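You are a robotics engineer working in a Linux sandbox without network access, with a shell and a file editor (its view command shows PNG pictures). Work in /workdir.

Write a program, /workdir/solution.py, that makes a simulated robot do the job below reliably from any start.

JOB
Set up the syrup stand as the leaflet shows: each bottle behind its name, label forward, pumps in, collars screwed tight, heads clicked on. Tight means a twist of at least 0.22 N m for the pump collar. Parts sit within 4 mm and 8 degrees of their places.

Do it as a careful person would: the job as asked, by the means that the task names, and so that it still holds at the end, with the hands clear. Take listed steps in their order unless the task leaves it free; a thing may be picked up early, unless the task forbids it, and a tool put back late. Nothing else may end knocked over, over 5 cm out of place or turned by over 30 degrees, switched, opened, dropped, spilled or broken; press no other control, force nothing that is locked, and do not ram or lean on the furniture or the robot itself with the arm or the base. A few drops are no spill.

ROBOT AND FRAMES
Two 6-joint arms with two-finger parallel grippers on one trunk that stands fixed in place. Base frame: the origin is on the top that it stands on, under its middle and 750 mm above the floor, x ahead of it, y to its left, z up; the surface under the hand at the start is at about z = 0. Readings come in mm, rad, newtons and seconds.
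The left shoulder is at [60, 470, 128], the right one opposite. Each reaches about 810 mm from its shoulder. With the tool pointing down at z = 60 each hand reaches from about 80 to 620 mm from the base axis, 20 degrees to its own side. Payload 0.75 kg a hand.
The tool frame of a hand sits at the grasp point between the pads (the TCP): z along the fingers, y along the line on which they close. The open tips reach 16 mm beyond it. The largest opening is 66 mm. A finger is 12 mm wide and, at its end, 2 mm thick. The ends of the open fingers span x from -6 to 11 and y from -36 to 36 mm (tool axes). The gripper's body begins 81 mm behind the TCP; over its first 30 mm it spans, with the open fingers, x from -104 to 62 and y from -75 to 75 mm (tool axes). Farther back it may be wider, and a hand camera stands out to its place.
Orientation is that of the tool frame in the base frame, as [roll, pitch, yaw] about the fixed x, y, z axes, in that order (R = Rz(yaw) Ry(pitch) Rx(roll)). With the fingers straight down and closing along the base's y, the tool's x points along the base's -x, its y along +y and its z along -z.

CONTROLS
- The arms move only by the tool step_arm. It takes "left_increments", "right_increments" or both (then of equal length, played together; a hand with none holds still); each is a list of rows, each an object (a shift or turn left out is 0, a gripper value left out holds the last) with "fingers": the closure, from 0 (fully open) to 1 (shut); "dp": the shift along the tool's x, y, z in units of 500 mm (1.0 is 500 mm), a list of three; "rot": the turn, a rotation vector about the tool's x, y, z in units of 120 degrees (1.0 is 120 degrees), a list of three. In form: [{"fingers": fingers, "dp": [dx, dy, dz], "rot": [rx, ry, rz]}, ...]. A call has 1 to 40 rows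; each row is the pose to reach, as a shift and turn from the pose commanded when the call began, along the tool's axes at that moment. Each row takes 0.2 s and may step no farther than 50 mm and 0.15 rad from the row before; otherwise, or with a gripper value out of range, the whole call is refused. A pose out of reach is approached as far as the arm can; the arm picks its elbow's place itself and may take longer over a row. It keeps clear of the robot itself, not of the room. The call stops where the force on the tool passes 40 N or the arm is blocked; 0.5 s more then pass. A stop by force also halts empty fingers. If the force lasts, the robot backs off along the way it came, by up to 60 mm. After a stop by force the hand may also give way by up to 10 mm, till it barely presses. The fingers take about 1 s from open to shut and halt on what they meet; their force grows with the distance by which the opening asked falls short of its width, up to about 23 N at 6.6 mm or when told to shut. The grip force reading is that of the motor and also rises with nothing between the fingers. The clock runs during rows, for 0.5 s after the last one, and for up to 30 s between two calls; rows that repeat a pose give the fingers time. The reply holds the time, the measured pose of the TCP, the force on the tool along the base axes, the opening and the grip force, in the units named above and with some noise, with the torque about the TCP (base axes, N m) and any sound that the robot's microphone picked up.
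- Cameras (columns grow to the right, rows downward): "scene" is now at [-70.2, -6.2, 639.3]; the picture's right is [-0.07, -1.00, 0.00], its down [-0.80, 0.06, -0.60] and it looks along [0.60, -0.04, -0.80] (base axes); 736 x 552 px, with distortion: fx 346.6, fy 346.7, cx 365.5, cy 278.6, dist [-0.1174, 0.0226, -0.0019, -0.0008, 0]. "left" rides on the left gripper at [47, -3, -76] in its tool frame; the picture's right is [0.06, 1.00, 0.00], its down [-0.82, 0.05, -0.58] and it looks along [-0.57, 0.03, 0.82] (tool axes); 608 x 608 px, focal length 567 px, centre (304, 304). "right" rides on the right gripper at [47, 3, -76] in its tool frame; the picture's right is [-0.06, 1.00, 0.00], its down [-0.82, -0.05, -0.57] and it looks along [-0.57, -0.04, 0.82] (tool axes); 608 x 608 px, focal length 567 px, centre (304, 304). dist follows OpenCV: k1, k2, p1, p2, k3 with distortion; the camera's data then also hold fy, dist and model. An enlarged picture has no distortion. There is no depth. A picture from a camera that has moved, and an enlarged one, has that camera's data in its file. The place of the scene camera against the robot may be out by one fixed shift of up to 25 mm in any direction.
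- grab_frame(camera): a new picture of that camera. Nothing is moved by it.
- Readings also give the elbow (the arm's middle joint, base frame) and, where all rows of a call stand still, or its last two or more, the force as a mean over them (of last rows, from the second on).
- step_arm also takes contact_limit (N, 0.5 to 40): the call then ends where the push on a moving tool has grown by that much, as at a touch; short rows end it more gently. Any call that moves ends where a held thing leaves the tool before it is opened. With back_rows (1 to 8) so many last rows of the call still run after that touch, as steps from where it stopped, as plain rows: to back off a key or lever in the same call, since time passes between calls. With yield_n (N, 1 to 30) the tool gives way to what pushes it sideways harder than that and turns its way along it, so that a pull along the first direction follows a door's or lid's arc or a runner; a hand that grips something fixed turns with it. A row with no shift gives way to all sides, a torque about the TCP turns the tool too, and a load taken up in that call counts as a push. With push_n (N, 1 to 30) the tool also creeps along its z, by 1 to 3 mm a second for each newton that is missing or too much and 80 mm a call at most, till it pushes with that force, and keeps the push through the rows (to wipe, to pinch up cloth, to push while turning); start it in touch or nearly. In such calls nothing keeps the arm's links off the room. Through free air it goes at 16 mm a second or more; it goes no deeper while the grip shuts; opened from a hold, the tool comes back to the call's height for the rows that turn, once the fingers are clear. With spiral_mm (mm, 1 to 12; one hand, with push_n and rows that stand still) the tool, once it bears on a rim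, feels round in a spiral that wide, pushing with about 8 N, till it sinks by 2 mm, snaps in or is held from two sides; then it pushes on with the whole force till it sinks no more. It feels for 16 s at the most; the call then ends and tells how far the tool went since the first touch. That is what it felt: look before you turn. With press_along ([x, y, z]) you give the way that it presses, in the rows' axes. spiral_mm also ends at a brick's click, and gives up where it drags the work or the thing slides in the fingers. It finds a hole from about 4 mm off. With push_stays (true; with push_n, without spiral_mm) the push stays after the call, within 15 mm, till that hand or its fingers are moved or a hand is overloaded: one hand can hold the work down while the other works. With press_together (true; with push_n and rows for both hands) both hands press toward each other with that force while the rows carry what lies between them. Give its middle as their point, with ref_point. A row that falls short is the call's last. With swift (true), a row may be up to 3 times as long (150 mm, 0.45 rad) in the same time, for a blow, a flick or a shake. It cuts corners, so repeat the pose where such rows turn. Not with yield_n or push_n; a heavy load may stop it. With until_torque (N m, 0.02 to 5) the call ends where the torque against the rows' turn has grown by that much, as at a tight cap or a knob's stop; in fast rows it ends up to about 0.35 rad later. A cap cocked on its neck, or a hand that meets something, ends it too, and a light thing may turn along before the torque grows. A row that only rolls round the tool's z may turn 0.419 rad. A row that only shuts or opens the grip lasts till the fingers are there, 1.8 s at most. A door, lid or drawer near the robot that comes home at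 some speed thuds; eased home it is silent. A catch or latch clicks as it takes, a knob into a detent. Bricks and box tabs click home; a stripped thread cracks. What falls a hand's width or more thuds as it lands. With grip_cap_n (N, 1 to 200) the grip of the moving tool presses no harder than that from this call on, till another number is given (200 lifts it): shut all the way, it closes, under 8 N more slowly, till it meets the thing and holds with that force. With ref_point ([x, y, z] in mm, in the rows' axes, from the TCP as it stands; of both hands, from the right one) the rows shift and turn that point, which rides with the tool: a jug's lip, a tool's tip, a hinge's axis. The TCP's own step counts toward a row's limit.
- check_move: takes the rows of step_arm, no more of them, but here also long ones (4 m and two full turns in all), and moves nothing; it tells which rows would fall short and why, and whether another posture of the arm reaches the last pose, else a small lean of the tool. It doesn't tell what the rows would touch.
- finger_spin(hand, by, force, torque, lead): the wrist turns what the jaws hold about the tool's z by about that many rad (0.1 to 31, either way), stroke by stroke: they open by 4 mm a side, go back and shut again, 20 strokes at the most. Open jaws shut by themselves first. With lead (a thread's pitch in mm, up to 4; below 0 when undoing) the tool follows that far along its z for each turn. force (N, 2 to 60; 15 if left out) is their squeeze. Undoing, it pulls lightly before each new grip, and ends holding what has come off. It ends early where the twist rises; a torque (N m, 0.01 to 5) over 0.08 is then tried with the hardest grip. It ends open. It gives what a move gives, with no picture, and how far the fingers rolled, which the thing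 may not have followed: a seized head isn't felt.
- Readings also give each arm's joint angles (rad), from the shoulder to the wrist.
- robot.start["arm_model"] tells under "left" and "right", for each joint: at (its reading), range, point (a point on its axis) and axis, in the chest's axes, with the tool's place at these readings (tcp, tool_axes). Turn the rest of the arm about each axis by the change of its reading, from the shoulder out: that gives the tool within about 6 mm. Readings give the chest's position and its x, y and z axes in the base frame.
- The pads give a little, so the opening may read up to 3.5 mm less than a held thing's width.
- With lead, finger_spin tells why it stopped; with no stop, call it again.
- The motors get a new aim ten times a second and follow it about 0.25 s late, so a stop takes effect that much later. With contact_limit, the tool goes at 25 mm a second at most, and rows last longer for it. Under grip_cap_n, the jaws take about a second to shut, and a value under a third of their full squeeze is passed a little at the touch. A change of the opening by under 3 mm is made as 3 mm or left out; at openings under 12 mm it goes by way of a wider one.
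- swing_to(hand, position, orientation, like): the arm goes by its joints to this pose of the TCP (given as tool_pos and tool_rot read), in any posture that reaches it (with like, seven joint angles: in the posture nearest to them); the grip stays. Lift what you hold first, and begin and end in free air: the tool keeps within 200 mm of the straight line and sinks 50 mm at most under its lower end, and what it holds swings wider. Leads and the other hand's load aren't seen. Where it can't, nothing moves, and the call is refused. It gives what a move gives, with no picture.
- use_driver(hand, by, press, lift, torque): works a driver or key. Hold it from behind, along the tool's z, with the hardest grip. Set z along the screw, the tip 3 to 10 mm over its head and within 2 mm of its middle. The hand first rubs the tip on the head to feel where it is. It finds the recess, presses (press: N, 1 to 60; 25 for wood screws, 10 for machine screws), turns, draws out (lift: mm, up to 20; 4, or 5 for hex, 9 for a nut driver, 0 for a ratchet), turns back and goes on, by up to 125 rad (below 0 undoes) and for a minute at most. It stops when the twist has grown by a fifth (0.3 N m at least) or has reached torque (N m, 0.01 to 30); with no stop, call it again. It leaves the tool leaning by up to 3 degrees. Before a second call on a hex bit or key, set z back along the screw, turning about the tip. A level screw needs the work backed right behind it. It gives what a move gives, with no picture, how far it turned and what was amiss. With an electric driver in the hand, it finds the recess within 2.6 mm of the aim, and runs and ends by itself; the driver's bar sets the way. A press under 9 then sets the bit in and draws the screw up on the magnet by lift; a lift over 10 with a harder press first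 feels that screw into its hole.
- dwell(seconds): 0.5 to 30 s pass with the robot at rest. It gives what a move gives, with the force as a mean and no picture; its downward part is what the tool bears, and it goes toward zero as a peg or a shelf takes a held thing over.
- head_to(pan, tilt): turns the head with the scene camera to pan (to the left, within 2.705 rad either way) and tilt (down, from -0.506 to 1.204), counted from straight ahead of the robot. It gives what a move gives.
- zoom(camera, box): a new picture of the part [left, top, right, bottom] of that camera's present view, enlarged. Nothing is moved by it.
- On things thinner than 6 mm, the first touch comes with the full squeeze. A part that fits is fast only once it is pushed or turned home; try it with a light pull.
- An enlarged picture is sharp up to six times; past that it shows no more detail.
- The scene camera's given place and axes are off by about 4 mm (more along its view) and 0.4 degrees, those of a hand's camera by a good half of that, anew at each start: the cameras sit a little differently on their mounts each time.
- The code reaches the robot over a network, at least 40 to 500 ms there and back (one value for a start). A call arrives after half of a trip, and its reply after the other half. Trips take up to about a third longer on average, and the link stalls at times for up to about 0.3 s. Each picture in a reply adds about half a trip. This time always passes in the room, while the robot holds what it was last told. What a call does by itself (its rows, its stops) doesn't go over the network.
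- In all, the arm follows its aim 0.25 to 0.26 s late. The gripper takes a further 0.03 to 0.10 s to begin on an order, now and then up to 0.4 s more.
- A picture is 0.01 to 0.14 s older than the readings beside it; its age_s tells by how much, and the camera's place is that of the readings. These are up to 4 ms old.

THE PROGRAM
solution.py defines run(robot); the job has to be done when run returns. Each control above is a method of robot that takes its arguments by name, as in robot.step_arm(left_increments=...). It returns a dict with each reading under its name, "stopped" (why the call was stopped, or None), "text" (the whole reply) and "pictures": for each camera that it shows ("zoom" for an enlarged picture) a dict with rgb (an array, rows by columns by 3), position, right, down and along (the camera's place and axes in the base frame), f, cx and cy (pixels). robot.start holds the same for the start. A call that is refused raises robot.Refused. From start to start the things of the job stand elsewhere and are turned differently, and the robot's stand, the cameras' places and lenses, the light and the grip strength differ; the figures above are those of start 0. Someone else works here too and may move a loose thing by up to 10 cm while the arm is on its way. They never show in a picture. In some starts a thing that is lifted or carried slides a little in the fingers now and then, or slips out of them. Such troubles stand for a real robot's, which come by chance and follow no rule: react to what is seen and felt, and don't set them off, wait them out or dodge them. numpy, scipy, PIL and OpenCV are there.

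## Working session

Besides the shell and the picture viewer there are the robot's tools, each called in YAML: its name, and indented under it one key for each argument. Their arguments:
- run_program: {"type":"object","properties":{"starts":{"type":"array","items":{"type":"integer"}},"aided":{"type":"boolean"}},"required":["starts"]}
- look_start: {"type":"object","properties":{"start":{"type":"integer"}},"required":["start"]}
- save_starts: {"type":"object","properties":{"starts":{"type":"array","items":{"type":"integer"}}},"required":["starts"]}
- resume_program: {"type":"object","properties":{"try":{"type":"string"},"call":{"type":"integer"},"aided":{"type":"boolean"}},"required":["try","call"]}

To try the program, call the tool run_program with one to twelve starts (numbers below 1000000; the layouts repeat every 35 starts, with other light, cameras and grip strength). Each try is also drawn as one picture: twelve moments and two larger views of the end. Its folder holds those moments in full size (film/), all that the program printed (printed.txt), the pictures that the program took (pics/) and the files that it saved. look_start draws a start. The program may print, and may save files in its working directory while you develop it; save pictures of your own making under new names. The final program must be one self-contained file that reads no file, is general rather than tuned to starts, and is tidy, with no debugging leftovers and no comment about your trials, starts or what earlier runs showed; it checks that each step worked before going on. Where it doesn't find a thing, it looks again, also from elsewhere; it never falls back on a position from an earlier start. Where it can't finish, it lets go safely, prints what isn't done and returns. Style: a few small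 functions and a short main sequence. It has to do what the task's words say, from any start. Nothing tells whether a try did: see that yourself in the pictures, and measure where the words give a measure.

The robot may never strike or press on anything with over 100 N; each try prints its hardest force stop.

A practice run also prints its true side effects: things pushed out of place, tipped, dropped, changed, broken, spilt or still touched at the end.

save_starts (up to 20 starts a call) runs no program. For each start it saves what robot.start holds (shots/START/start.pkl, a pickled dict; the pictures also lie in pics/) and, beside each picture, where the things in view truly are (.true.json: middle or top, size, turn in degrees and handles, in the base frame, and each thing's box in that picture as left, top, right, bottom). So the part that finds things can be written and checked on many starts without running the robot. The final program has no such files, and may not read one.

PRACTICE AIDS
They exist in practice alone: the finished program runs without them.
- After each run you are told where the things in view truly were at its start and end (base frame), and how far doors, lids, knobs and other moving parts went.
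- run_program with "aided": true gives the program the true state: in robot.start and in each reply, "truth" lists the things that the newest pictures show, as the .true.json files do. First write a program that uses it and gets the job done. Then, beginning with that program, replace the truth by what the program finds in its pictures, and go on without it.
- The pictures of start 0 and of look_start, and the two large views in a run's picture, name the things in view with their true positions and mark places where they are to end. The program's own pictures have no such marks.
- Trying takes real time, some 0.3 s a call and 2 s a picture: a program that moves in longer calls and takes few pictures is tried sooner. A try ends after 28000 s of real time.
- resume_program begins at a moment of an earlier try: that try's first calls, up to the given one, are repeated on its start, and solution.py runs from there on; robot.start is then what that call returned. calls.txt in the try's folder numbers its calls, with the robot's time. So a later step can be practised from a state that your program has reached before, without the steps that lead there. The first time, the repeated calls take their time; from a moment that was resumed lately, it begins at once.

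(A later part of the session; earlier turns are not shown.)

```bash
cd /workdir && ls && wc -l src/* && cat build.sh && cat src/a_geom.py src/b_shapes.py
```

```text
__pycache__
build.sh
dev
old
pics
runs
shots
solution.py
src
start0
tmp
   82 src/a_geom.py
  163 src/b_shapes.py
  138 src/c_fit.py
  164 src/d_arm.py
  323 src/e_cell.py
  319 src/f_job.py
 1189 total
#!/bin/bash
cd /workdir
if [ "$1" = final ]; then cat src/*.py > solution.py; else cat src/*.py dev/rec.py dev/trace.py > solution.py; fi
python3 -m py_compile solution.py && wc -l solution.py
from collections import Counter
from contextlib import suppress
from dataclasses import dataclass, field
from itertools import product

import cv2
import numpy as np
from numpy.linalg import inv, norm
from scipy.optimize import linear_sum_assignment
from scipy.spatial import ConvexHull
from scipy.spatial.transform import Rotation


class Trouble(Exception):
    """A step did not work out."""


# ---------------------------------------------------------------- frames (mm, degrees)

def frame(p=(0, 0, 0), R=np.eye(3)):
    T = np.zeros(np.broadcast_shapes(np.shape(p)[:-1], R.shape[:-2]) + (4, 4))
    T[..., :3, :3], T[..., :3, 3], T[..., 3, 3] = R, p, 1
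    return T


def nudge(x):
    """Frame from a shift and a rotation vector."""
    return frame(x[:3], cv2.Rodrigues(np.radians(x[3:6]))[0])


def upright(x=0, y=0, z=0, yaw=0):
    return nudge([x, y, z, 0, 0, yaw])


def raised(T, dz):
    return upright(z=dz) @ T


def at_least(T, z):
    """The poses, raised to height z where they are lower."""
    return frame(np.maximum(T[..., :3, 3], [-np.inf, -np.inf, z]), T[..., :3, :3])


def apart(A, B):
    """Distance between two poses, seen from above."""
    return norm((A - B)[..., :2, 3], axis=-1)


def grid(*ranges):
    return np.array(list(product(*[np.arange(*r) for r in ranges])), float)


def apply(T, P):
    return (np.asarray(P) @ T[..., :3, :3].swapaxes(-1, -2)) + (T[:3, 3] if T.ndim == 2 else T[:, None, :3, 3])


def rotvec(T):
    return Rotation.from_matrix(T[..., :3, :3]).as_rotvec()


def yaw_of(T):
    return np.degrees(np.arctan2(T[1, 0], T[0, 0]))


def lean_of(T):
    return np.degrees(np.arccos(np.clip(T[2, 2], -1, 1)))


def wrap(angle):
    return (angle + 180) % 360 - 180


def spread_of(*sigmas):
    return np.diag(np.square(np.hstack(sigmas).astype(float)))


DOWN = nudge([0, 0, 0, 0, 180, 0])


def hand_pose(p, yaw, tilt=0):
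    """Tool pose whose camera looks towards `yaw`, with the fingers tilted that way by `tilt`."""
    return upright(*p, yaw) @ nudge([0, 0, 0, 0, -tilt, 0]) @ DOWN


# ---------------------------------------------------------------- shapes

def box(x0, x1, y0, y1, z0, z1):
    return [(x, y, z) for x in (x0, x1) for y in (y0, y1) for z in (z0, z1)]


def lathe(*profile, n=36):
    a = np.arange(n) * 2 * np.pi / n
    return np.vstack([np.c_[r * np.cos(a), r * np.sin(a), np.full(n, z)] for r, z in profile])


class Shape:
    """A union of convex pieces, with sample points along their edges.

    `lines` are seen but hide nothing; `blanks` are solid but show no edges."""

    def __init__(self, *pieces, lines=(), blanks=(), step=3.0):
        self.planes = [np.unique(ConvexHull(pts).equations.round(4), axis=0) for pts in (*pieces, *blanks)]
        rows = []
        for pts in map(np.array, (*pieces, *lines)):
            hull = ConvexHull(pts)
            for i, others in enumerate(hull.neighbors):
                for j in others[others > i]:
                    n1, n2 = hull.equations[[i, j], :3]
                    if n1 @ n2 < 0.99999:
                        a, b = pts[np.intersect1d(hull.simplices[i], hull.simplices[j])]
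                        size = norm(b - a)
                        n = max(1, round(size / step))
                        rows += [np.r_[a + (b - a) * (k + 0.5) / n, (b - a) / size, n1, n2, size / n / step]
                                 for k in range(n)]
        self.points, self.along, self.n1, self.n2, weight = np.split(np.array(rows), [3, 6, 9, 12], axis=1)
        self.weight = weight[:, 0]
        self.crease = (self.n1 * self.n2).sum(1) < 0.94
        self.sparse = self.points[np.unique(self.points // 14, axis=0, return_index=True)[1]]

    def hides(self, P, eye):
        """Which of the points are hidden from `eye` by this shape."""
        hidden = np.zeros(len(P), bool)
        for planes in self.planes:
            start, rate = P @ planes[:, :3].T + planes[:, 3] + 0.15, (eye - P) @ planes[:, :3].T
            t = -start / np.where(np.abs(rate) < 1e-9, 1e-9, rate)
            enter, leave = np.where(rate <= -1e-9, t, 0).max(1), np.where(rate > -1e-9, t, 1).min(1)
            hidden |= np.maximum(enter, 0) < np.minimum(leave, 1)
        return hidden

    def outline(self, eye):
        """Indices of the edge points that show from `eye`."""
        front1, front2 = (((eye - self.points) * n).sum(1) > 0 for n in (self.n1, self.n2))
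        i = np.flatnonzero((front1 != front2) | (front1 & self.crease))
        return i[~self.hides(self.points[i], eye)]

    def distance(self, P, far=70):
        """Lower bound of the distance from each point to the shape."""
        d = np.full(P.shape[:-1], float(far))
        near = ((P > self.sparse.min(0) - far) & (P < self.sparse.max(0) + far)).all(-1)
        d[near] = np.min([(P[near] @ planes[:, :3].T + planes[:, 3]).max(-1) for planes in self.planes], axis=0)
        return d


def bar(x0, x1, y0, y1):
    return box(x0, x1, y0, y1, 10, 31) + box(x0 + 2, x1 - 2, y0 + 2, y1 - 2, 31, 34)


def ring(r, z):
    return lathe((r, z), (0, z - 0.05))


def pipe(a, b):
    turn = Rotation.align_vectors([np.subtract(b, a)], [[0, 0, 1]])[0].as_matrix()
    return apply(frame(a, turn), lathe((3.1, 0), (3.1, norm(np.subtract(b, a))), n=20))


def rounded(corners, r):
    ball = lathe(*[(r * np.cos(a), r * np.sin(a)) for a in np.linspace(-1.5, 1.5, 11)], n=20)
    return np.vstack([ball + corner for corner in corners])


def finger(side):
    return [(x * wide, side * y, z) for z, wide, ys in ((18, 7.5, (0, 2)), (-4, 14, (0, 9)), (-56, 29, (6, 31)))
            for x in (-1, 1) for y in ys]


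def hand_balls(opening):
    """The hand as balls (x, y, z, radius) in the tool's frame."""
    taper = (13, 4, 2, 3), (2, 6, 4.5, 4.5), (-14, 9, 8.5, 7), (-34, 12, 13.5, 9.5), (-58, 14, 19, 13)
    fingers = [(x * wide, y * (opening / 2 + out), z, r) for x in (-1, 1) for y in (-1, 1) for z, wide, out, r in taper]
    rail = [(x, y, -88, 20) for x in (-12, 12) for y in (-58, -20, 20, 58)]
    body = [(48, 0, -84, 18), (-85, 0, -110, 34), (-50, 0, -120, 25), (0, 0, -135, 40), (0, 0, -185, 40)]
    return np.array(fingers + rail + body)


# ---------------------------------------------------------------- the things of the job

TABLE = (20, 520), (-500, 370)    # where things are looked for
NEAR_RACK = (20, 520), (-500, 220)


@dataclass(eq=False)
class Kind:
    name: str
    shape: Shape
    yaws: range = range(1)  # the turns about the upright that look different
    step: float = 3         # how finely pictures are searched for it
    sure: float = 0.62      # the least match that counts as found
    least: float = 0.45     # the least match that bears this out from close by
    area: tuple = TABLE
    grip: float = 0         # the height at which it is gripped
    width: float = 0        # the opening that is read there
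    opening: float = 0      # the opening with which the fingers go round it
    seat: float = 0         # its height over the pocket's floor when it has been put on
    stages: tuple = ()      # the two heights over that at which it is lined up by eye
    slack: float = 12       # how far short of its seat it may seem to stop and yet be home


@dataclass(eq=False)
class Thing:
    kind: Kind
    pose: np.ndarray
    quality: float = 1      # how well it matched the picture it was found in
    hue: float = 0
    faces: dict = field(default_factory=dict)  # of a bottle: whether each face seen has the label
    tried: list = field(default_factory=list)  # the arms and grasps with which moving it has failed


@dataclass(eq=False)
class Slot:
    y: float
    hue: float
    parts: list = field(default_factory=list)
    done: int = 0


STAND = Kind("stand", Shape(bar(26, 42, -128, 128), bar(-42, -26, -128, 128), *[
    bar(-26, 26, a, b) for a, b in ((-128, -111), (-59, -26), (26, 59), (111, 128))], step=4), range(-21, 22, 3), 6)
RACK = Kind("rack", Shape(box(-20, 20, -85, 85, 110, 124), box(-20, 20, -85, -75, 0, 110),
                          box(-20, 20, 75, 85, 0, 110), step=5), range(-20, 21, 5), 6)
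LEAFLET = Kind("leaflet", Shape(box(-96, 96, -210, 210, 0, 0) + box(38, 38, -210, 210, 265, 265), step=12),
               range(-20, 21, 4), 10, area=((400, 700), (-330, 330)))
BOTTLE = Kind("bottle", Shape(rounded(box(-19.8, 19.8, -19.8, 19.8, 5, 100.5), 4.5),
                              blanks=[lathe((13.4, 105), (13.4, 132.6), n=12)],
                              lines=[ring(13.4, 132.8), ring(9.3, 132.8), ring(20.7, 105.5),
                                     box(-24.4, 24.4, -24.4, 24.4, 100, 100) + [(0, 0, 99.9)]]),
              range(0, 90, 10), 4, sure=0.67, grip=121, width=26, opening=48, seat=0, stages=(45, 40))
PUMP = Kind("pump", Shape(lathe((13, 0), (13, 2)), lathe((6.5, 2), (6.5, 22), (5.5, 24)),
                          lathe((4, 24), (4, 33), (3, 34)), lathe((8, 0), (8, -30), (4, -40)),
                          lathe((3, -40), (3, -115), (1.5, -118)), step=2),
            grip=14.5, width=12, opening=34, seat=132, stages=(140, 136))
COLLAR = Kind("collar", Shape(lathe((17, 0), (17, 15), (12.5, 17.6), (7.2, 19)), step=2),
              sure=0.73, least=0.58, area=NEAR_RACK,
              grip=12, width=33, opening=52, seat=128, stages=(72, 42), slack=7)
HEAD = Kind("head", Shape(lathe((11.4, 0), (11.4, 11.5)), lathe((11.4, 11.5), (13, 18.8), (12.1, 20)),
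                          pipe((10, 0, 14.7), (39.3, 0, 15.5)), pipe((38.3, 0, 15.8), (44, 0, 8.7)), step=2),
            range(0, 360, 10), sure=0.73, least=0.58, area=NEAR_RACK,
            grip=12.5, width=23, opening=56, seat=161, stages=(40, 22), slack=2.8)
ARM_BASE = Kind("arm base", Shape(apply(upright(yaw=22.5), lathe((110, 0), (110, 10), n=8)),
                                  lathe((98, 0), (98, 130), n=12), step=20))
MAST = Kind("mast", Shape(lathe((55, 0), (55, 15), n=12),
                          box(-25, 25, -25, 25, 0, 0) + box(-100, -45, -25, 25, 400, 400), step=20))
FINGERS = {side: Shape(finger(side)) for side in (-1, 1)}

TIGHT, CLICKED = 121.5, 156  # heights over the pocket's floor of a screwed-down collar and a clicked-on head
```

```bash
cd /workdir && cat src/c_fit.py
```

```text
# ---------------------------------------------------------------- fitting shapes to pictures

def sample(image, uv):
    return cv2.remap(image, np.float32(uv), None, cv2.INTER_LINEAR)


class View:
    """An undistorted picture with its camera and its edge maps."""

    def __init__(self, picture):
        self.rgb, self.f = picture["rgb"], picture["f"]
        self.centre = np.array([picture["cx"], picture["cy"]]) - 0.5
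        axes = np.array([picture["right"], picture["down"], picture["along"]]).T
        self.pose = frame(picture["position"], Rotation.from_matrix(axes).as_matrix())
        level = np.log(cv2.GaussianBlur(np.float32(self.rgb), (0, 0), 0.8) + 15)
        self.gx, self.gy = cv2.Sobel(level, -1, 1, 0) / 8, cv2.Sobel(level, -1, 0, 1) / 8
        self.fingers, self.blockers, self.maps = [], [], {}

    def pixels(self, Q):
        """Pixels of points given in the camera's frame."""
        return Q[..., :2] / np.maximum(Q[..., 2:], 1) * self.f + self.centre

    def shows(self, Q):
        """Which points, given in the camera's frame, are in the picture and not hidden."""
        uv = self.pixels(Q)
        ok = (uv > 3).all(-1) & (uv < np.array(self.rgb.shape[1::-1]) - 4).all(-1) & (Q[..., 2] > 20)
        for shape, T in self.fingers + self.blockers:
            M = inv(T) @ self.pose
            ok[ok] = ~shape.hides(apply(M, Q[ok]), M[:3, 3])
        return ok

    def colours(self, T, P):
        """Colours (0..1) at the points P of a thing that stands at T."""
        return sample(self.rgb, self.pixels(apply(inv(self.pose) @ T, P))[None])[0] / np.float32(255)

    def tint(self, T, P):
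        """Hue and saturation at those points."""
        return cv2.cvtColor(np.median(self.colours(T, P), 0)[None, None], cv2.COLOR_RGB2HSV)[0, 0, :2]

    def edges(self, blur):
        """Edge strength (0..1) for eight directions, widened by `blur` pixels."""
        if blur not in self.maps:
            if blur:
                disc = cv2.getStructuringElement(cv2.MORPH_ELLIPSE, (blur | 1, blur | 1))
                maps = [cv2.GaussianBlur(cv2.dilate(m, disc), (0, 0), 0.6 * blur) for m in self.edges(0)]
            else:
                g = [np.sqrt(np.square(self.gx * np.cos(a) + self.gy * np.sin(a)).mean(2))
                     for a in np.arange(8) * np.pi / 8]
                maps = [1 - 1 / (1 + np.square(np.maximum(g[k] - g[k - 4], 0) / 0.02)) for k in range(8)]
            self.maps[blur] = np.float32(maps)
            self.maps[blur][:, [0, -1]] = self.maps[blur][:, :, [0, -1]] = 0
        return self.maps[blur]

    def edge_at(self, blur, u, v, normal):
        maps = self.edges(blur)
        way = np.round(np.arctan2(normal[..., 1], normal[..., 0]) * 8 / np.pi).astype(int) % 8
        return maps[way, (v + 0.5).astype(int).clip(0, maps.shape[1] - 1),
                    (u + 0.5).astype(int).clip(0, maps.shape[2] - 1)]

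    def trace(self, shape, M, i):
        """Pixels and normals of some edge points of a shape that stands at M in the camera's frame."""
        uv = self.pixels(apply(M, shape.points[i]))
        t = self.pixels(apply(M, shape.points[i] + shape.along[i])) - uv
        return uv, t[:, ::-1] * [1, -1] / (norm(t, axis=1, keepdims=True) + 1e-9)


def linearise(shape, view, to_camera, x, root):
    """The outline's pixels, their normals, their change with the whitened unknowns, and their weights."""
    M = to_camera(x)
    i = shape.outline(inv(M)[:3, 3])
    i = i[view.shows(apply(M, shape.points[i]))]
    uv, normal = view.trace(shape, M, i)
    moved = [view.pixels(apply(to_camera(x + 1e-3 * column), shape.points[i])) for column in root.T]
    return uv, normal, (np.stack(moved, -1) - uv[..., None]) * 1e3, shape.weight[i]


def search(view, uv, normal, J, weight, z0, blurs, size=1500):
    """Coarse-to-fine random search for the step that lays the outline on edges."""
    rng, n = np.random.default_rng(0), len(z0)
    tries = np.vstack([np.zeros(n), 1.2 * rng.normal(size=(3 * size, n)) - z0])
    motion = np.einsum("nia,nib->ab", J, J) / len(J)
    for blur in blurs:
        u, v = (uv[:, k, None] + J[:, k] @ tries.T for k in (0, 1))
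        score = weight @ view.edge_at(blur, u, v, normal[:, None]) / weight.sum() - 0.004 * np.square(tries + z0).sum(1)
        best = tries[np.argsort(-score)[:size // 15]]
        jitter = np.linalg.cholesky(inv(4 * np.eye(n) + motion * min(n, 6) / max(blur, 1) ** 2))
        tries = np.vstack([best, np.repeat(best, 14, 0) + rng.normal(size=(14 * len(best), n)) @ jitter.T])
    return best[0]


def snap(view, uv, normal, J, weight, z0, reach):
    """Robust least-squares step onto the nearest edges; also its information and the outline's support."""
    s = np.linspace(-reach, reach, 33)
    at = uv[:, None] + s[:, None] * normal[:, None]
    g = np.square(sample(view.gx, at) * normal[:, None, :1] + sample(view.gy, at) * normal[:, None, 1:]).mean(2)
    strength = ((g > np.roll(g, 1, 1)) & (g >= np.roll(g, -1, 1)) & (np.abs(s) < reach)) * g / (g + 0.015 ** 2)
    j = (strength * np.exp(-2 * (s / reach) ** 2)).argmax(1)
    found, A, z = weight * strength[np.arange(len(j)), j], np.einsum("ni,nia->na", normal, J), np.zeros(len(z0))
    for _ in range(6):
        miss = s[j] - A @ z
        w = found / (1 + (4 * miss / reach) ** 2) / 1.5 ** 2
        info = A.T @ (A * w[:, None]) + np.eye(len(z))
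        z = np.linalg.solve(info, A.T @ (w * s[j]) - z0)
    return z, info, found[np.abs(miss) < 0.6 * reach].sum() / weight.sum()


def fit(shape, view, to_camera, x0, spread):
    """Unknowns near x0 for which `to_camera(x)` lays the shape on the view; their spread; the support (0..1)."""
    root, z, rough = np.linalg.cholesky(spread), np.zeros(len(x0)), ((9, 9, 5, 5), (3, 3, 0, 0))
    for stage in (*rough, 4, 3, 2.5, 2):
        outline = linearise(shape, view, to_camera, x0 + root @ z, root)
        if outline[3].sum() < 10:
            return x0, spread, 0.0
        if stage in rough:
            z += search(view, *outline, z, stage)
        else:
            step, info, support = snap(view, *outline, z, stage)
            z += step
    return x0 + root @ z, root @ inv(info) @ root.T, support


def scan(shape, view, spots, yaws, step):
    """Rows (score, x, y, z, yaw) that tell how well the shape, stood on each spot, lies on the view's edges."""
    rows, to_camera, tiles = [np.zeros((0, 5))], inv(view.pose), spots // (25 * step)
    for tile in np.unique(tiles, axis=0):
        here = spots[(tiles == tile).all(1)]
        middle = here.mean(0)
        shifts = np.float32((here - middle) @ view.pose[:3, :3])
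        blur, scores = int(np.clip(step * view.f / apply(to_camera, middle)[2], 3, 15)) | 1, []
        for yaw in yaws:
            M = to_camera @ upright(*middle, yaw)
            i = shape.outline(inv(M)[:3, 3])
            u, v = view.pixels(np.float32(apply(M, shape.points[i])) + shifts[:, None]).T
            scores.append(np.average(view.edge_at(blur, u, v, view.trace(shape, M, i)[1][:, None]), 0, shape.weight[i]))
        rows.append(np.c_[np.max(scores, 0), here, np.take(yaws, np.argmax(scores, 0))])
    return np.vstack(rows)
```

```bash
cd /workdir && cat src/d_arm.py
```

```text
# ---------------------------------------------------------------- arms

UPPER_ARM, ELBOW_OFFSET, FOREARM, WRIST = 305.94, 0.1974, 300.0, 199.7
JOINT_RANGE = np.array([[-3.0, -1.75, -1.0, -2.9, 0.25, -2.95], [3.0, 1.18, 3.05, 2.9, 2.15, 2.95]])
SAG, DEAD_BAND = np.array([0, 15, 6, 0, 1, 0]) / 1000, np.array([2.5, 10, 6, 2, 2, 2]) / 1000


class Arm:
    """One arm, moved in true poses: its readings are corrected by `error`, which is found by eye."""

    def __init__(self, robot, name):
        self.robot, self.name = robot, name
        self.shoulder = np.add(robot.start["arm_model"][name]["point"][1], robot.start["chest position"])
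        # joint offsets, camera mount, arm base
        self.error = np.zeros(18)
        self.spread = spread_of([1.5, 1, 1, 4, 2, 1.5], [2] * 3, [0.3] * 3, [12, 12, 3], [0.3] * 3)
        self.way = np.zeros(6)  # the direction in which each joint last went
        self.friction = 5.0     # the most that `bears` has read in free air
        self.load = self.held = self.origin = None  # the part in the hand, its pose there, and where it was taken
        self.read(robot.start)
        self.mount = inv(self.forward(self.q)) @ View(robot.start["pictures"][name]).pose

    def forward(self, q):
        """Tool poses as read, for joint angles."""
        waist, upper, fore = q[..., 0], q[..., 1] + ELBOW_OFFSET, q[..., 1] + q[..., 2]
        out, up = (UPPER_ARM * f(upper) + FOREARM * f(fore) for f in (np.sin, np.cos))
        wrist = self.shoulder + np.stack([out * np.cos(waist), out * np.sin(waist), up], -1)
        turn = Rotation.from_euler("ZY", np.stack([waist, fore], -1)) * Rotation.from_euler("ZYZ", q[..., 3:])
        return frame(wrist, turn.as_matrix()) @ upright(z=WRIST)

    def inverse(self, T):
        """Joint angles for tool poses as read."""
        x, y, z = (T[..., :3, 3] - WRIST * T[..., :3, 2] - self.shoulder).T
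        cosine = (x * x + y * y + z * z - UPPER_ARM ** 2 - FOREARM ** 2) / (2 * UPPER_ARM * FOREARM)
        waist, bend = np.arctan2(y, x), np.arccos(np.clip(cosine, -1, 1))
        upper = np.arctan2(np.hypot(x, y), z) - np.arctan2(FOREARM * np.sin(bend), UPPER_ARM + FOREARM * np.cos(bend))
        forearm = Rotation.from_euler("ZY", np.stack([waist, upper + bend], -1))
        wrist = (forearm.inv() * Rotation.from_matrix(T[..., :3, :3])).as_euler("ZYZ")
        return np.concatenate([np.stack([waist, upper - ELBOW_OFFSET, bend + ELBOW_OFFSET], -1), wrist], -1)

    def base(self, error=None):
        return frame(self.shoulder) @ nudge((self.error if error is None else error)[12:]) @ frame(-self.shoulder)

    def tool(self, error=None):
        return self.base(error) @ self.forward(self.q + np.radians((self.error if error is None else error)[:6]))

    def camera(self, error):
        return self.tool(error) @ self.mount @ nudge(error[6:12])

    def joints(self, T):
        """Joint readings at which the tool truly is at T."""
        return self.inverse(inv(self.base()) @ T) - np.radians(self.error[:6])

    def room(self, T):
        """How far the joints are from their ends (rad), and the wrist from the end of its reach (170 mm)."""
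        q = self.joints(T)
        reach = (UPPER_ARM + FOREARM) * np.cos((q[..., 2] - ELBOW_OFFSET) / 2)
        return np.minimum(np.minimum(q - JOINT_RANGE[0], JOINT_RANGE[1] - q).min(-1), (600 - reach) / 170)

    def aimed(self, T, point, up=0):
        """Tool poses, shifted level till the camera sees a point that many degrees above the picture's middle."""
        camera = T @ self.mount @ nudge([0, 0, 0, up, 0, 0])
        eye, ray = camera[..., :3, 3], camera[..., :3, 2]
        return frame(point - eye - ray * (point[2] - eye[..., 2:]) / ray[..., 2:]) @ T

    def bearing(self, T):
        """The direction from the shoulder to a pose."""
        return np.degrees(np.arctan2(*(T[:3, 3] - self.shoulder)[1::-1]))

    def line(self, poses, step=30):
        """Poses, one a row, on straight lines through the given ones, easing in and out."""
        marks = []
        for T in poses:
            yaw, *lean = Rotation.from_matrix((T @ DOWN)[:3, :3]).as_euler("ZYX", degrees=True)
            marks.append(np.r_[T[:3, 3], self.bearing(T) + wrap(yaw - self.bearing(T)), lean])
        rows = []
        for a, b in zip(marks, marks[1:]):
            size = max(norm((b - a)[:3]) / step, np.abs(b - a)[3:].sum() / 5.5)
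            n = int(size + min(size, 2)) + 1
            speed = np.minimum(np.minimum(np.arange(n), np.arange(n)[::-1]) + 1, 3)
            rows += list(a + np.outer(speed.cumsum() / speed.sum(), b - a))
        rows = np.array(rows)
        return frame(rows[:, :3], Rotation.from_euler("ZYX", rows[:, 3:], degrees=True).as_matrix()) @ DOWN

    def read(self, reply):
        value = lambda key: np.array(reply[f"{self.name}_{key}"], float)
        self.q = self.inverse(frame(value("tool_pos"), Rotation.from_euler("xyz", value("tool_rot")).as_matrix()))
        self.opening, self.twist = float(value("opening")), -value("moment") @ self.tool()[:3, 2]
        # the upward force on the tool, taken from the shoulder's torque, which friction blurs least
        (*out, up), (*level, vertical) = self.tool()[:3, 3] - self.shoulder, value("ft_force")
        self.bears = vertical - up * np.dot(level, out) / np.dot(out, out)
        return reply

    def rows(self, path):
        """Rows that lead through true poses; a joint that turns round is led across its dead band."""
        way, mark = self.way, self.q
        aims = [mark - SAG + way * DEAD_BAND]
        for q in self.joints(path):
            moved = np.abs(q - mark) > 0.002
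            way, mark = np.where(moved, np.sign(q - mark), way), np.where(moved, q, mark)
            aims.append(q - SAG + way * DEAD_BAND)
        aims = self.forward(np.array(aims))
        return [{"dp": (D[:3, 3] / 500).tolist(), "rot": (rotvec(D) / np.radians(120)).tolist()}
                for D in inv(aims[0]) @ aims[1:]], way

    def play(self, rows, **options):
        return self.read(self.robot.step_arm(**{self.name + "_increments": rows}, **options))

    def follow(self, path, **options):
        if self.room(path).min() < -0.03:
            raise Trouble(f"the {self.name} arm cannot reach")
        for part in np.array_split(path, len(path) // 39 + 1):
            rows, self.way = self.rows(part)
            reply = self.play(rows + rows[-1:], **options)
            if reply["stopped"]:
                break
        return reply

    def move(self, T, step=30, **options):
        return self.follow(self.line([self.tool(), T], step), **options)

    def settle(self, T):
        """Correct the tool's pose till the readings say that it is at T."""
        for _ in range(3):
            if max(norm((T - self.tool())[:3, 3] * [1, 1, 0.6]), 60 * norm(rotvec(inv(T) @ self.tool()))) > 1.3:
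                self.move(T, 10)

    def creep(self, T, step, force=2.5):
        """Go on to T in short moves till the tool bears `force` or something snaps; tells whether it did snap."""
        way, miss = (T - self.tool())[:3, 3], 0
        for left in np.linspace(1, 0, int(norm(way) / step) + 2)[1:]:
            aim = frame(-left * way) @ T
            reply = self.move(aim + 0.35 * miss, 10)
            miss, snapped = self.tool() - aim, "snap" in reply["text"]
            if snapped or reply["stopped"] or self.bears > self.friction + force:
                break
        if self.bears > self.friction + 1:
            self.move(frame(way / norm(way) * (self.friction - self.bears) / 2.5) @ self.tool(), 10)
        return snapped

    def grip(self, opening, **options):
        """Set the fingers' opening; 0 shuts them on what is between."""
        return self.play([{"fingers": float(np.clip(1 - opening / 66, 0, 1))}] * 2, **options)

    def roll(self, by, **options):
        """Turn the hand about its own axis (rad)."""
        n = int(abs(by) / 0.4) + 1
        return self.play([{"rot": [0, 0, np.degrees(by) * (k + 1) / n / 120]} for k in range(n)], **options)

    def holds(self, kind):
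        return abs(self.opening - kind.width) < 4

    def fingers(self):
        return [(shape, self.tool() @ upright(y=side * self.opening / 2)) for side, shape in FINGERS.items()]

    def look(self):
        view = View(self.robot.grab_frame(camera=self.name)["pictures"][self.name])
        self.q = self.inverse(view.pose @ inv(self.mount))
        view.pose, view.fingers = self.camera(self.error), self.fingers()
        if self.load:
            self.load.pose = self.tool() @ self.held
        return view
```

```bash
cd /workdir && cat src/e_cell.py
```

```text
# ---------------------------------------------------------------- knowing where things are

FIXED = 0.01  # the spread of what is not to be fitted


class Eyes:
    """What is on the table, in a frame whose heights count from the stand's foot."""

    def __init__(self, robot):
        self.robot, self.arms = robot, [Arm(robot, "left"), Arm(robot, "right")]
        self.things, self.slots, self.mistaken = [], [], []
        self.sunk, self.scene, self.stand, self.rack = 0, None, None, None

    def others(self, *skip):
        """Shapes and poses of everything known but `skip`, the robot's own feet included."""
        feet = [(ARM_BASE.shape, arm.base() @ upright(*arm.shoulder[:2])) for arm in self.arms]
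        return feet + [(MAST.shape, upright())] + [(t.kind.shape, t.pose) for t in self.things if t not in skip]

    def placed(self):
        return [part for slot in self.slots for part in slot.parts]

    def loose(self, kind):
        return [t for t in self.things if t.kind is kind and t not in self.placed()]

    def missing(self, kind):
        return 3 - sum(t.kind is kind for t in self.things)

    def seat(self, slot, height=0):
        """A pose over a pocket's floor, with x towards the name plate."""
        return self.stand.pose @ upright(0, slot.y, 10 + height, 180)

    def zoom(self, corners):
        """An enlarged scene picture that takes in the given points."""
        uv = self.scene.pixels(apply(inv(self.scene.pose), corners))
        limits = np.r_[uv.min(0).clip(0), np.minimum(uv.max(0), self.scene.rgb.shape[1::-1])]
        view = View(self.robot.zoom(camera="scene", box=[int(x) for x in limits])["pictures"]["zoom"])
        view.pose, view.fingers = raised(view.pose, -self.sunk), self.arms[0].fingers() + self.arms[1].fingers()
        return view

    def overview(self):
        return self.zoom(box(0, 650, -520, 400, 0, 270))

    def close_up(self, thing):
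        points = thing.kind.shape.sparse
        return self.zoom(apply(thing.pose, box(*np.c_[points.min(0) - 22, points.max(0) + 22].ravel())))

    def locate(self, view, thing, sigmas, axes=None):
        """The pose near the thing's own that matches the view best, and its support.

        The sigmas are of shifts and of turns about its grip, along its own axes or the given ones."""
        view.blockers, pivot = self.others(thing), thing.pose @ upright(z=thing.kind.grip)
        if axes is not None:
            pivot[:3, :3] = axes[:3, :3]
        if len(thing.kind.yaws) == 1:
            sigmas = (*sigmas[:5], FIXED)
        moved = lambda x: pivot @ nudge(x) @ inv(pivot) @ thing.pose
        x, _, support = fit(thing.kind.shape, view, lambda x: inv(view.pose) @ moved(x), np.zeros(6), spread_of(sigmas))
        return moved(x), support

    def in_sight(self, view, thing, points):
        view.blockers = self.others(thing)
        return view.shows(apply(inv(view.pose) @ thing.pose, points)).mean() > 0.7

    def gaps(self, points, *skip):
        """How far each point is from the nearest thing."""
        return np.min([shape.distance(apply(inv(T), points)) for shape, T in self.others(*skip)], 0)

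    def find(self, kind, views, count):
        """Add the best matches for things of a kind that stand on the table, `count` at the most."""
        found, top = [], [0, 0, 0.75 * kind.shape.sparse[:, 2].max()]
        for view in views:
            view.blockers, spots = self.others(), grid(*[(*side, kind.step) for side in kind.area], (1,))
            spots = spots[view.shows(apply(inv(view.pose), spots + top))]
            rows = scan(kind.shape, view, spots[self.gaps(spots + top) > kind.width / 3], kind.yaws, kind.step)
            for score, *spot, yaw in rows[np.argsort(-rows[:, 0])][:400]:
                if score < kind.sure - 0.1:
                    break
                view.blockers, thing = self.others(), Thing(kind, upright(*spot, yaw))
                if all(apart(t.pose, thing.pose) > 25 + kind.width for t in found) \
                        and all(apart(t.pose, thing.pose) > 12 for t in self.mistaken if t.kind is kind) \
                        and view.shows(apply(inv(view.pose), [np.add(spot, top)]))[0]:
                    thing.pose, support = self.locate(view, thing, (kind.step, kind.step, 1.5, FIXED, FIXED, 4))
                    thing.quality = (score + support) / 2 * self.colour_fits(view, thing)
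                    found.append(thing)
                    if thing.quality > kind.sure:
                        self.things.append(thing)
        best = sorted((t for t in found if t in self.things), key=lambda t: -t.quality)[:count]
        self.things = [t for t in self.things if t not in found] + best
        return best

    @staticmethod
    def colour_fits(view, thing):
        """Note a bottle's hue; a collar has to be golden."""
        if thing.kind is BOTTLE:
            thing.hue = view.tint(thing.pose, box(-20, 20, -20, 20, 101, 101) + box(-23, 23, -18, 18, 99, 99))[0]
        if thing.kind is COLLAR:
            hue, saturation = view.tint(thing.pose, lathe((11, 18), (14, 16), n=12))
            return 28 < hue < 85 and saturation > 0.22
        return True

    def read_faces(self, view, bottle):
        """Note for each face that shows whether it has the label's rows: band, pale strip, name, pale field."""
        pose, support = self.locate(view, bottle, (3, 3, 1.5, FIXED, FIXED, 3))
        for yaw in range(0, 360, 90):
            eye = apply(inv(pose @ upright(yaw=yaw)), view.pose[:3, 3]) - (25, 0, 60)
            points = apply(upright(yaw=yaw), [(25, y, z + dz) for z in (82, 77, 70, 52) for dz in range(-4, 5)
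                                              for y in range(-14, 15)])
            if support > BOTTLE.least and eye[0] > 0.2 * norm(eye) and self.in_sight(view, bottle, points):
                colours = view.colours(pose, points).reshape(4, 9, -1, 3).mean(2)
                band, strip, name, paper = np.log(colours.min(2) + 0.04)
                pale = np.minimum(strip, paper)
                bottle.faces[yaw] = np.minimum(pale - name, (pale - band) / 3).max() > 0.1

    def find_furniture(self):
        """Find the stand, which sets the heights and names the slots, the rack with its pumps, and the leaflet."""
        self.robot.head_to(pan=0, tilt=1.05)
        self.scene = View(self.robot.grab_frame(camera="scene")["pictures"]["scene"])
        whole = self.overview()
        if not self.find(STAND, [whole], 1):
            raise Trouble("the stand is not to be seen")
        self.stand = self.things[-1]
        close = self.close_up(self.stand)
        pose, _ = self.locate(close, self.stand, (5, 5, 12, FIXED, FIXED, 1))
        self.slots = [Slot(y, close.tint(pose, grid((-42, -41), (y + 23, y + 30), (14, 24)))[0]) for y in (-85, 0, 85)]
        self.sunk = pose[2, 3]
        self.stand.pose, whole.pose, self.scene.pose = (raised(T, -self.sunk) for T in (pose, whole.pose, self.scene.pose))
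        self.find(LEAFLET, [whole], 1)
        if not self.find(RACK, [whole], 1):
            raise Trouble("the rack is not to be seen")
        self.rack = self.things[-1]
        self.things += [Thing(PUMP, self.rack.pose @ upright(0, y, 124)) for y in (-55, 0, 55)]

    def track(self, carrier):
        """Follow the stand or the rack, with what it carries, if it has been shifted; tells whether it has."""
        load = self.placed() if carrier is self.stand else [t for t in self.loose(PUMP) if t.pose[2, 3] < 130]
        pose, support = self.locate(self.close_up(carrier), carrier, (4, 4, FIXED, FIXED, FIXED, 1.5))
        if support < 0.55:
            known, self.things = self.things, [t for t in self.things if t not in (carrier, *load)]
            found = self.find(carrier.kind, [self.overview()], 1)
            self.things, pose = known, (*found, carrier)[0].pose
        shift = pose @ inv(carrier.pose)
        if max(apart(shift @ end, end) for end in (carrier.pose @ upright(y=y) for y in (-85, 85))) < 2:
            return False
        for thing in (carrier, *load):
            thing.pose = shift @ thing.pose
        return True

    def find_parts(self):
        """Forget the loose parts that have gone from their places and look for all that are missing."""
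        views = [self.zoom(box(*TABLE[0], *side, 0, 140)) for side in ((-70, TABLE[1][1]), (TABLE[1][0], -40))]
        for kind in (BOTTLE, COLLAR, HEAD):
            for thing in self.loose(kind):
                seen = [view for view in views if self.in_sight(view, thing, kind.shape.sparse)]
                if seen and thing.pose[2, 3] < 20 and max(self.locate(view, thing, (2, 2, 2, FIXED, FIXED, 2))[1] for view in seen) < 0.62:
                    self.things.remove(thing)
        for kind in (BOTTLE, COLLAR, HEAD):
            if self.missing(kind):
                self.find(kind, views, self.missing(kind))


# ---------------------------------------------------------------- planning moves

CRUISE, HOVER, BLOCKED = 215, 45, 1e4  # the hand's least height under way; its distance for a last look; a cost
TILTS, YAWS = np.array([0, 10, -10, 20, -20, 30, -30, 45, -45]), np.arange(0, 360, 15)


def grasps(kind):
    """Tool poses in a part's frame, by tilt and yaw: as the fingers come, as they hold, and a penalty.

    Fingers that come at a head askew push its spout aside as they shut."""
    yaws, skew = YAWS, 0 * YAWS
    if kind is HEAD:
        skew = np.tile(np.arange(-60, 61, 10), 2)
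        yaws = skew + np.repeat([0, 180], 13)
    come, hold = (np.array([[hand_pose([0, 0, kind.grip], yaw, tilt) @ upright(z=-8 - abs(tilt) / 15) for yaw in row]
                            for tilt in TILTS]) for row in (yaws, yaws - skew + skew.clip(-40, 40)))
    return come, hold, 0.8 * np.abs(TILTS)[:, None] + np.maximum(np.abs(skew) - 25, 0)


class Cell(Eyes):
    """The two arms among the things."""

    def cost(self, arm, poses, opening, skip=(), loaded=False, margin=22):
        """A penalty for each tool pose that comes near a thing, the table or the end of the arm's reach."""
        balls = hand_balls(opening)
        if loaded:
            balls = np.vstack([balls, np.pad(apply(arm.held, arm.load.kind.shape.sparse), ((0, 0), (0, 1)))])
        P = apply(poses, balls[:, :3])
        gaps = np.minimum(self.gaps(P, arm.load, *skip), np.where(balls[:, 3] > 15, P[..., 2], np.inf))
        gap = (gaps - balls[:, 3]).min(1)
        room = arm.room(poses)
        return (np.maximum(margin - gap, 0) ** 3 / 80 + np.square(np.maximum(0.35 - room, 0)) * 500
                + BLOCKED * ((gap < -2) | (room < 0)))

    def site_cost(self, arm, kind, site, G):
        """The penalty for taking or leaving a part at `site` with each of the grasps G."""
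        T = (site @ G).reshape(-1, 4, 4)
        own = [t for t in self.things if t.kind.grip and apart(t.pose, site) < 15]
        back = T @ upright(z=-HOVER)
        poses = (T, (T + back) / 2, back, raised(T, 30), raised(T, kind.stages[0]), at_least(back, 120),
                 at_least(back, 165), at_least(back, CRUISE))
        return np.max([self.cost(arm, P, kind.opening, own) for P in poses], 0).reshape(G.shape[:-2])

    def plan(self, thing, start, goal):
        """Cost, arm and grasp (as the fingers come, as they hold) for one hand to bring a part from start to goal."""
        options, (come, hold, penalty) = [], grasps(thing.kind)
        if thing.kind is HEAD and goal[2, 3] > 0:  # it is held and seen best from above
            penalty = penalty + np.square(TILTS)[:, None] / 20
        for arm in self.arms:
            if max(apart(site, frame(arm.shoulder)) for site in (start, goal)) < 750:
                leave = self.site_cost(arm, thing.kind, goal, hold)
                if len(thing.kind.yaws) == 1:
                    leave = leave.min(1, keepdims=True)
                total = self.site_cost(arm, thing.kind, start, come) + leave + penalty
                for other, grasp in thing.tried:
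                    total += 120 * (other is arm) * np.exp(-np.square(come - grasp)[..., :3, :3].sum((2, 3)) / 0.4)
                best = np.unravel_index(total.argmin(), total.shape)
                options.append((total[best], arm, come[best], hold[best]))
        return min(options, key=lambda option: option[0], default=(2 * BLOCKED, None, None, None))

    def halfway(self, thing, goal):
        """Cost and pose of the best free place on the table for taking a part anew."""
        spots = grid((130, 431, 20), (-160, 161, 20), (10, 11))
        spots = spots[self.gaps(spots, thing) > 55]
        spots = sorted(spots, key=lambda p: max(norm(p - site[:3, 3]) for site in (thing.pose, goal)))[:9:2]
        sites = [upright(x, y, 0, yaw) for x, y, _ in spots for yaw in (180, 270, 90)[:len(thing.kind.yaws)]]
        costs = [self.plan(thing, thing.pose, site)[0] + self.plan(thing, site, goal)[0] for site in sites]
        return (min(costs), sites[np.argmin(costs)]) if sites else (BLOCKED, None)

    def route(self, arm, T):
        """The best path to T: up, across, by way of one more point if need be, and down."""
        start, options = arm.tool(), []
        floor = max(start[2, 3], T[2, 3]) if arm.load else CRUISE
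        direct = arm.line([start, T])
        middle = direct[len(direct) // 2]
        shifts = sorted(grid((-180, 181, 45), (-180, 181, 45)), key=norm)
        for shift, z in product(shifts, floor + np.array([0, 15, 45, 90, 150])):
            detour = norm(shift) + z - floor
            if options and min(cost for cost, _ in options) < detour / 3:
                continue
            via = [upright(*shift) @ middle] if shift.any() else []
            path = arm.line([start, *at_least(np.array([start, *via, T]), z), T])
            options.append((self.cost(arm, path, arm.opening, loaded=bool(arm.load)).sum() + detour / 3, path))
        cost, path = min(options, key=lambda option: option[0])
        if cost > BLOCKED:
            raise Trouble(f"there is no free way for the {arm.name} hand")
        return path

    def park(self, *arms):
        for arm in arms or self.arms:
            T = hand_pose([320, np.sign(arm.shoulder[1]) * 480, 280], 0)
            if apart(arm.tool(), T) > 30 or arm.tool()[2, 3] < 250:
                arm.follow(self.route(arm, T))

    def travel(self, arm, T):
        self.park(*[other for other in self.arms if other is not arm])
        if arm.follow(self.route(arm, T))["stopped"] or norm((arm.tool() - T)[:3, 3]) > 20:
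            raise Trouble(f"the {arm.name} hand was stopped on its way")
        arm.friction = np.clip(arm.bears, arm.friction, 9)

    def observe(self, point, yaw=None, tilt=0, arms=None):
        """Look at a point with a hand's camera, as nearly towards `yaw` as can be; None if no arm gets there."""
        options, turns = [], grid((-90, 91, 15), (-30, 46, 15))
        for arm in arms or self.arms:
            ahead = arm.bearing(frame(point)) if yaw is None else yaw
            poses = arm.aimed(np.array([hand_pose([0, 0, CRUISE], ahead + turn, lean) for turn, lean in turns]), point)
            cost = self.cost(arm, poses, 66, margin=30) + 0.5 * np.abs(turns - (0, tilt)).sum(1)
            if yaw is None:
                rays = point + np.linspace(0, 0.6, 20)[:, None, None] * ((poses @ arm.mount)[:, :3, 3] - point)
                cost += 200 * (self.gaps(rays).min(0) < 5)
            options.append((cost.min(), arm, poses[cost.argmin()]))
        cost, arm, T = min(options, key=lambda option: option[0])
        if cost < BLOCKED:
            self.travel(arm, T)
            return arm.look()

    def calibrate(self, arm):
        """Learn how far the arm's readings are off, from views of the stand."""
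        side, good = np.sign(arm.shoulder[1]), 0
        for turn, tilt, along in ((0, 0, 40), (65, 0, 0), (20, 15, 60), (-45, 30, 40), (-25, -15, 0), (-110, 0, 60)):
            point = apply(self.stand.pose, [0, side * along, 20])
            view = self.observe(point, arm.bearing(self.stand.pose) + side * turn, tilt, [arm])
            if not view:
                continue
            view.blockers = self.others(self.stand)
            *found, support = fit(STAND.shape, view, lambda error: inv(arm.camera(error)) @ self.stand.pose,
                                  arm.error, arm.spread + spread_of([0.03] * 6, [0] * 12))
            if support > 0.6:
                arm.error, arm.spread, good = *found, good + 1
        if good < 3:
            raise Trouble(f"the {arm.name} hand's camera does not make out the stand")

    def survey(self):
        self.park()
        self.track(self.stand)
        if self.loose(PUMP):
            self.track(self.rack)
        self.find_parts()

    def comb(self, kind):
        """Look for missing parts with the hands' cameras, first where the scene camera does not see."""
        spots = grid(*[(*side, 20) for side in kind.area], (10, 11))
        spots, self.scene.blockers = spots[self.gaps(spots) > 15], self.others()
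        worth = np.where(self.scene.shows(apply(inv(self.scene.pose), spots)), 1.0, 10)
        worth /= 200 + norm(spots - (self.stand if kind is BOTTLE else self.rack).pose[:3, 3], axis=1)
        near = norm(spots[:, None] - spots, axis=2) < 60
        while self.missing(kind) and worth.any():
            best = np.argmax((near @ worth) * (worth > 0))
            worth[near[best]] = 0
            if view := self.observe(spots[best]):
                self.find(kind, [view], self.missing(kind))
                worth[view.shows(apply(inv(view.pose), spots[:, None] + box(-15, 15, -15, 15, 0, 0))).all(1)] = 0

    def seek(self, kind):
        """The loose parts of a kind."""
        if self.missing(kind) and kind is not PUMP:
            self.comb(kind)
        if not self.loose(kind):
            self.mistaken = []
            raise Trouble(f"no {kind.name} is to be found")
        return self.loose(kind)
```

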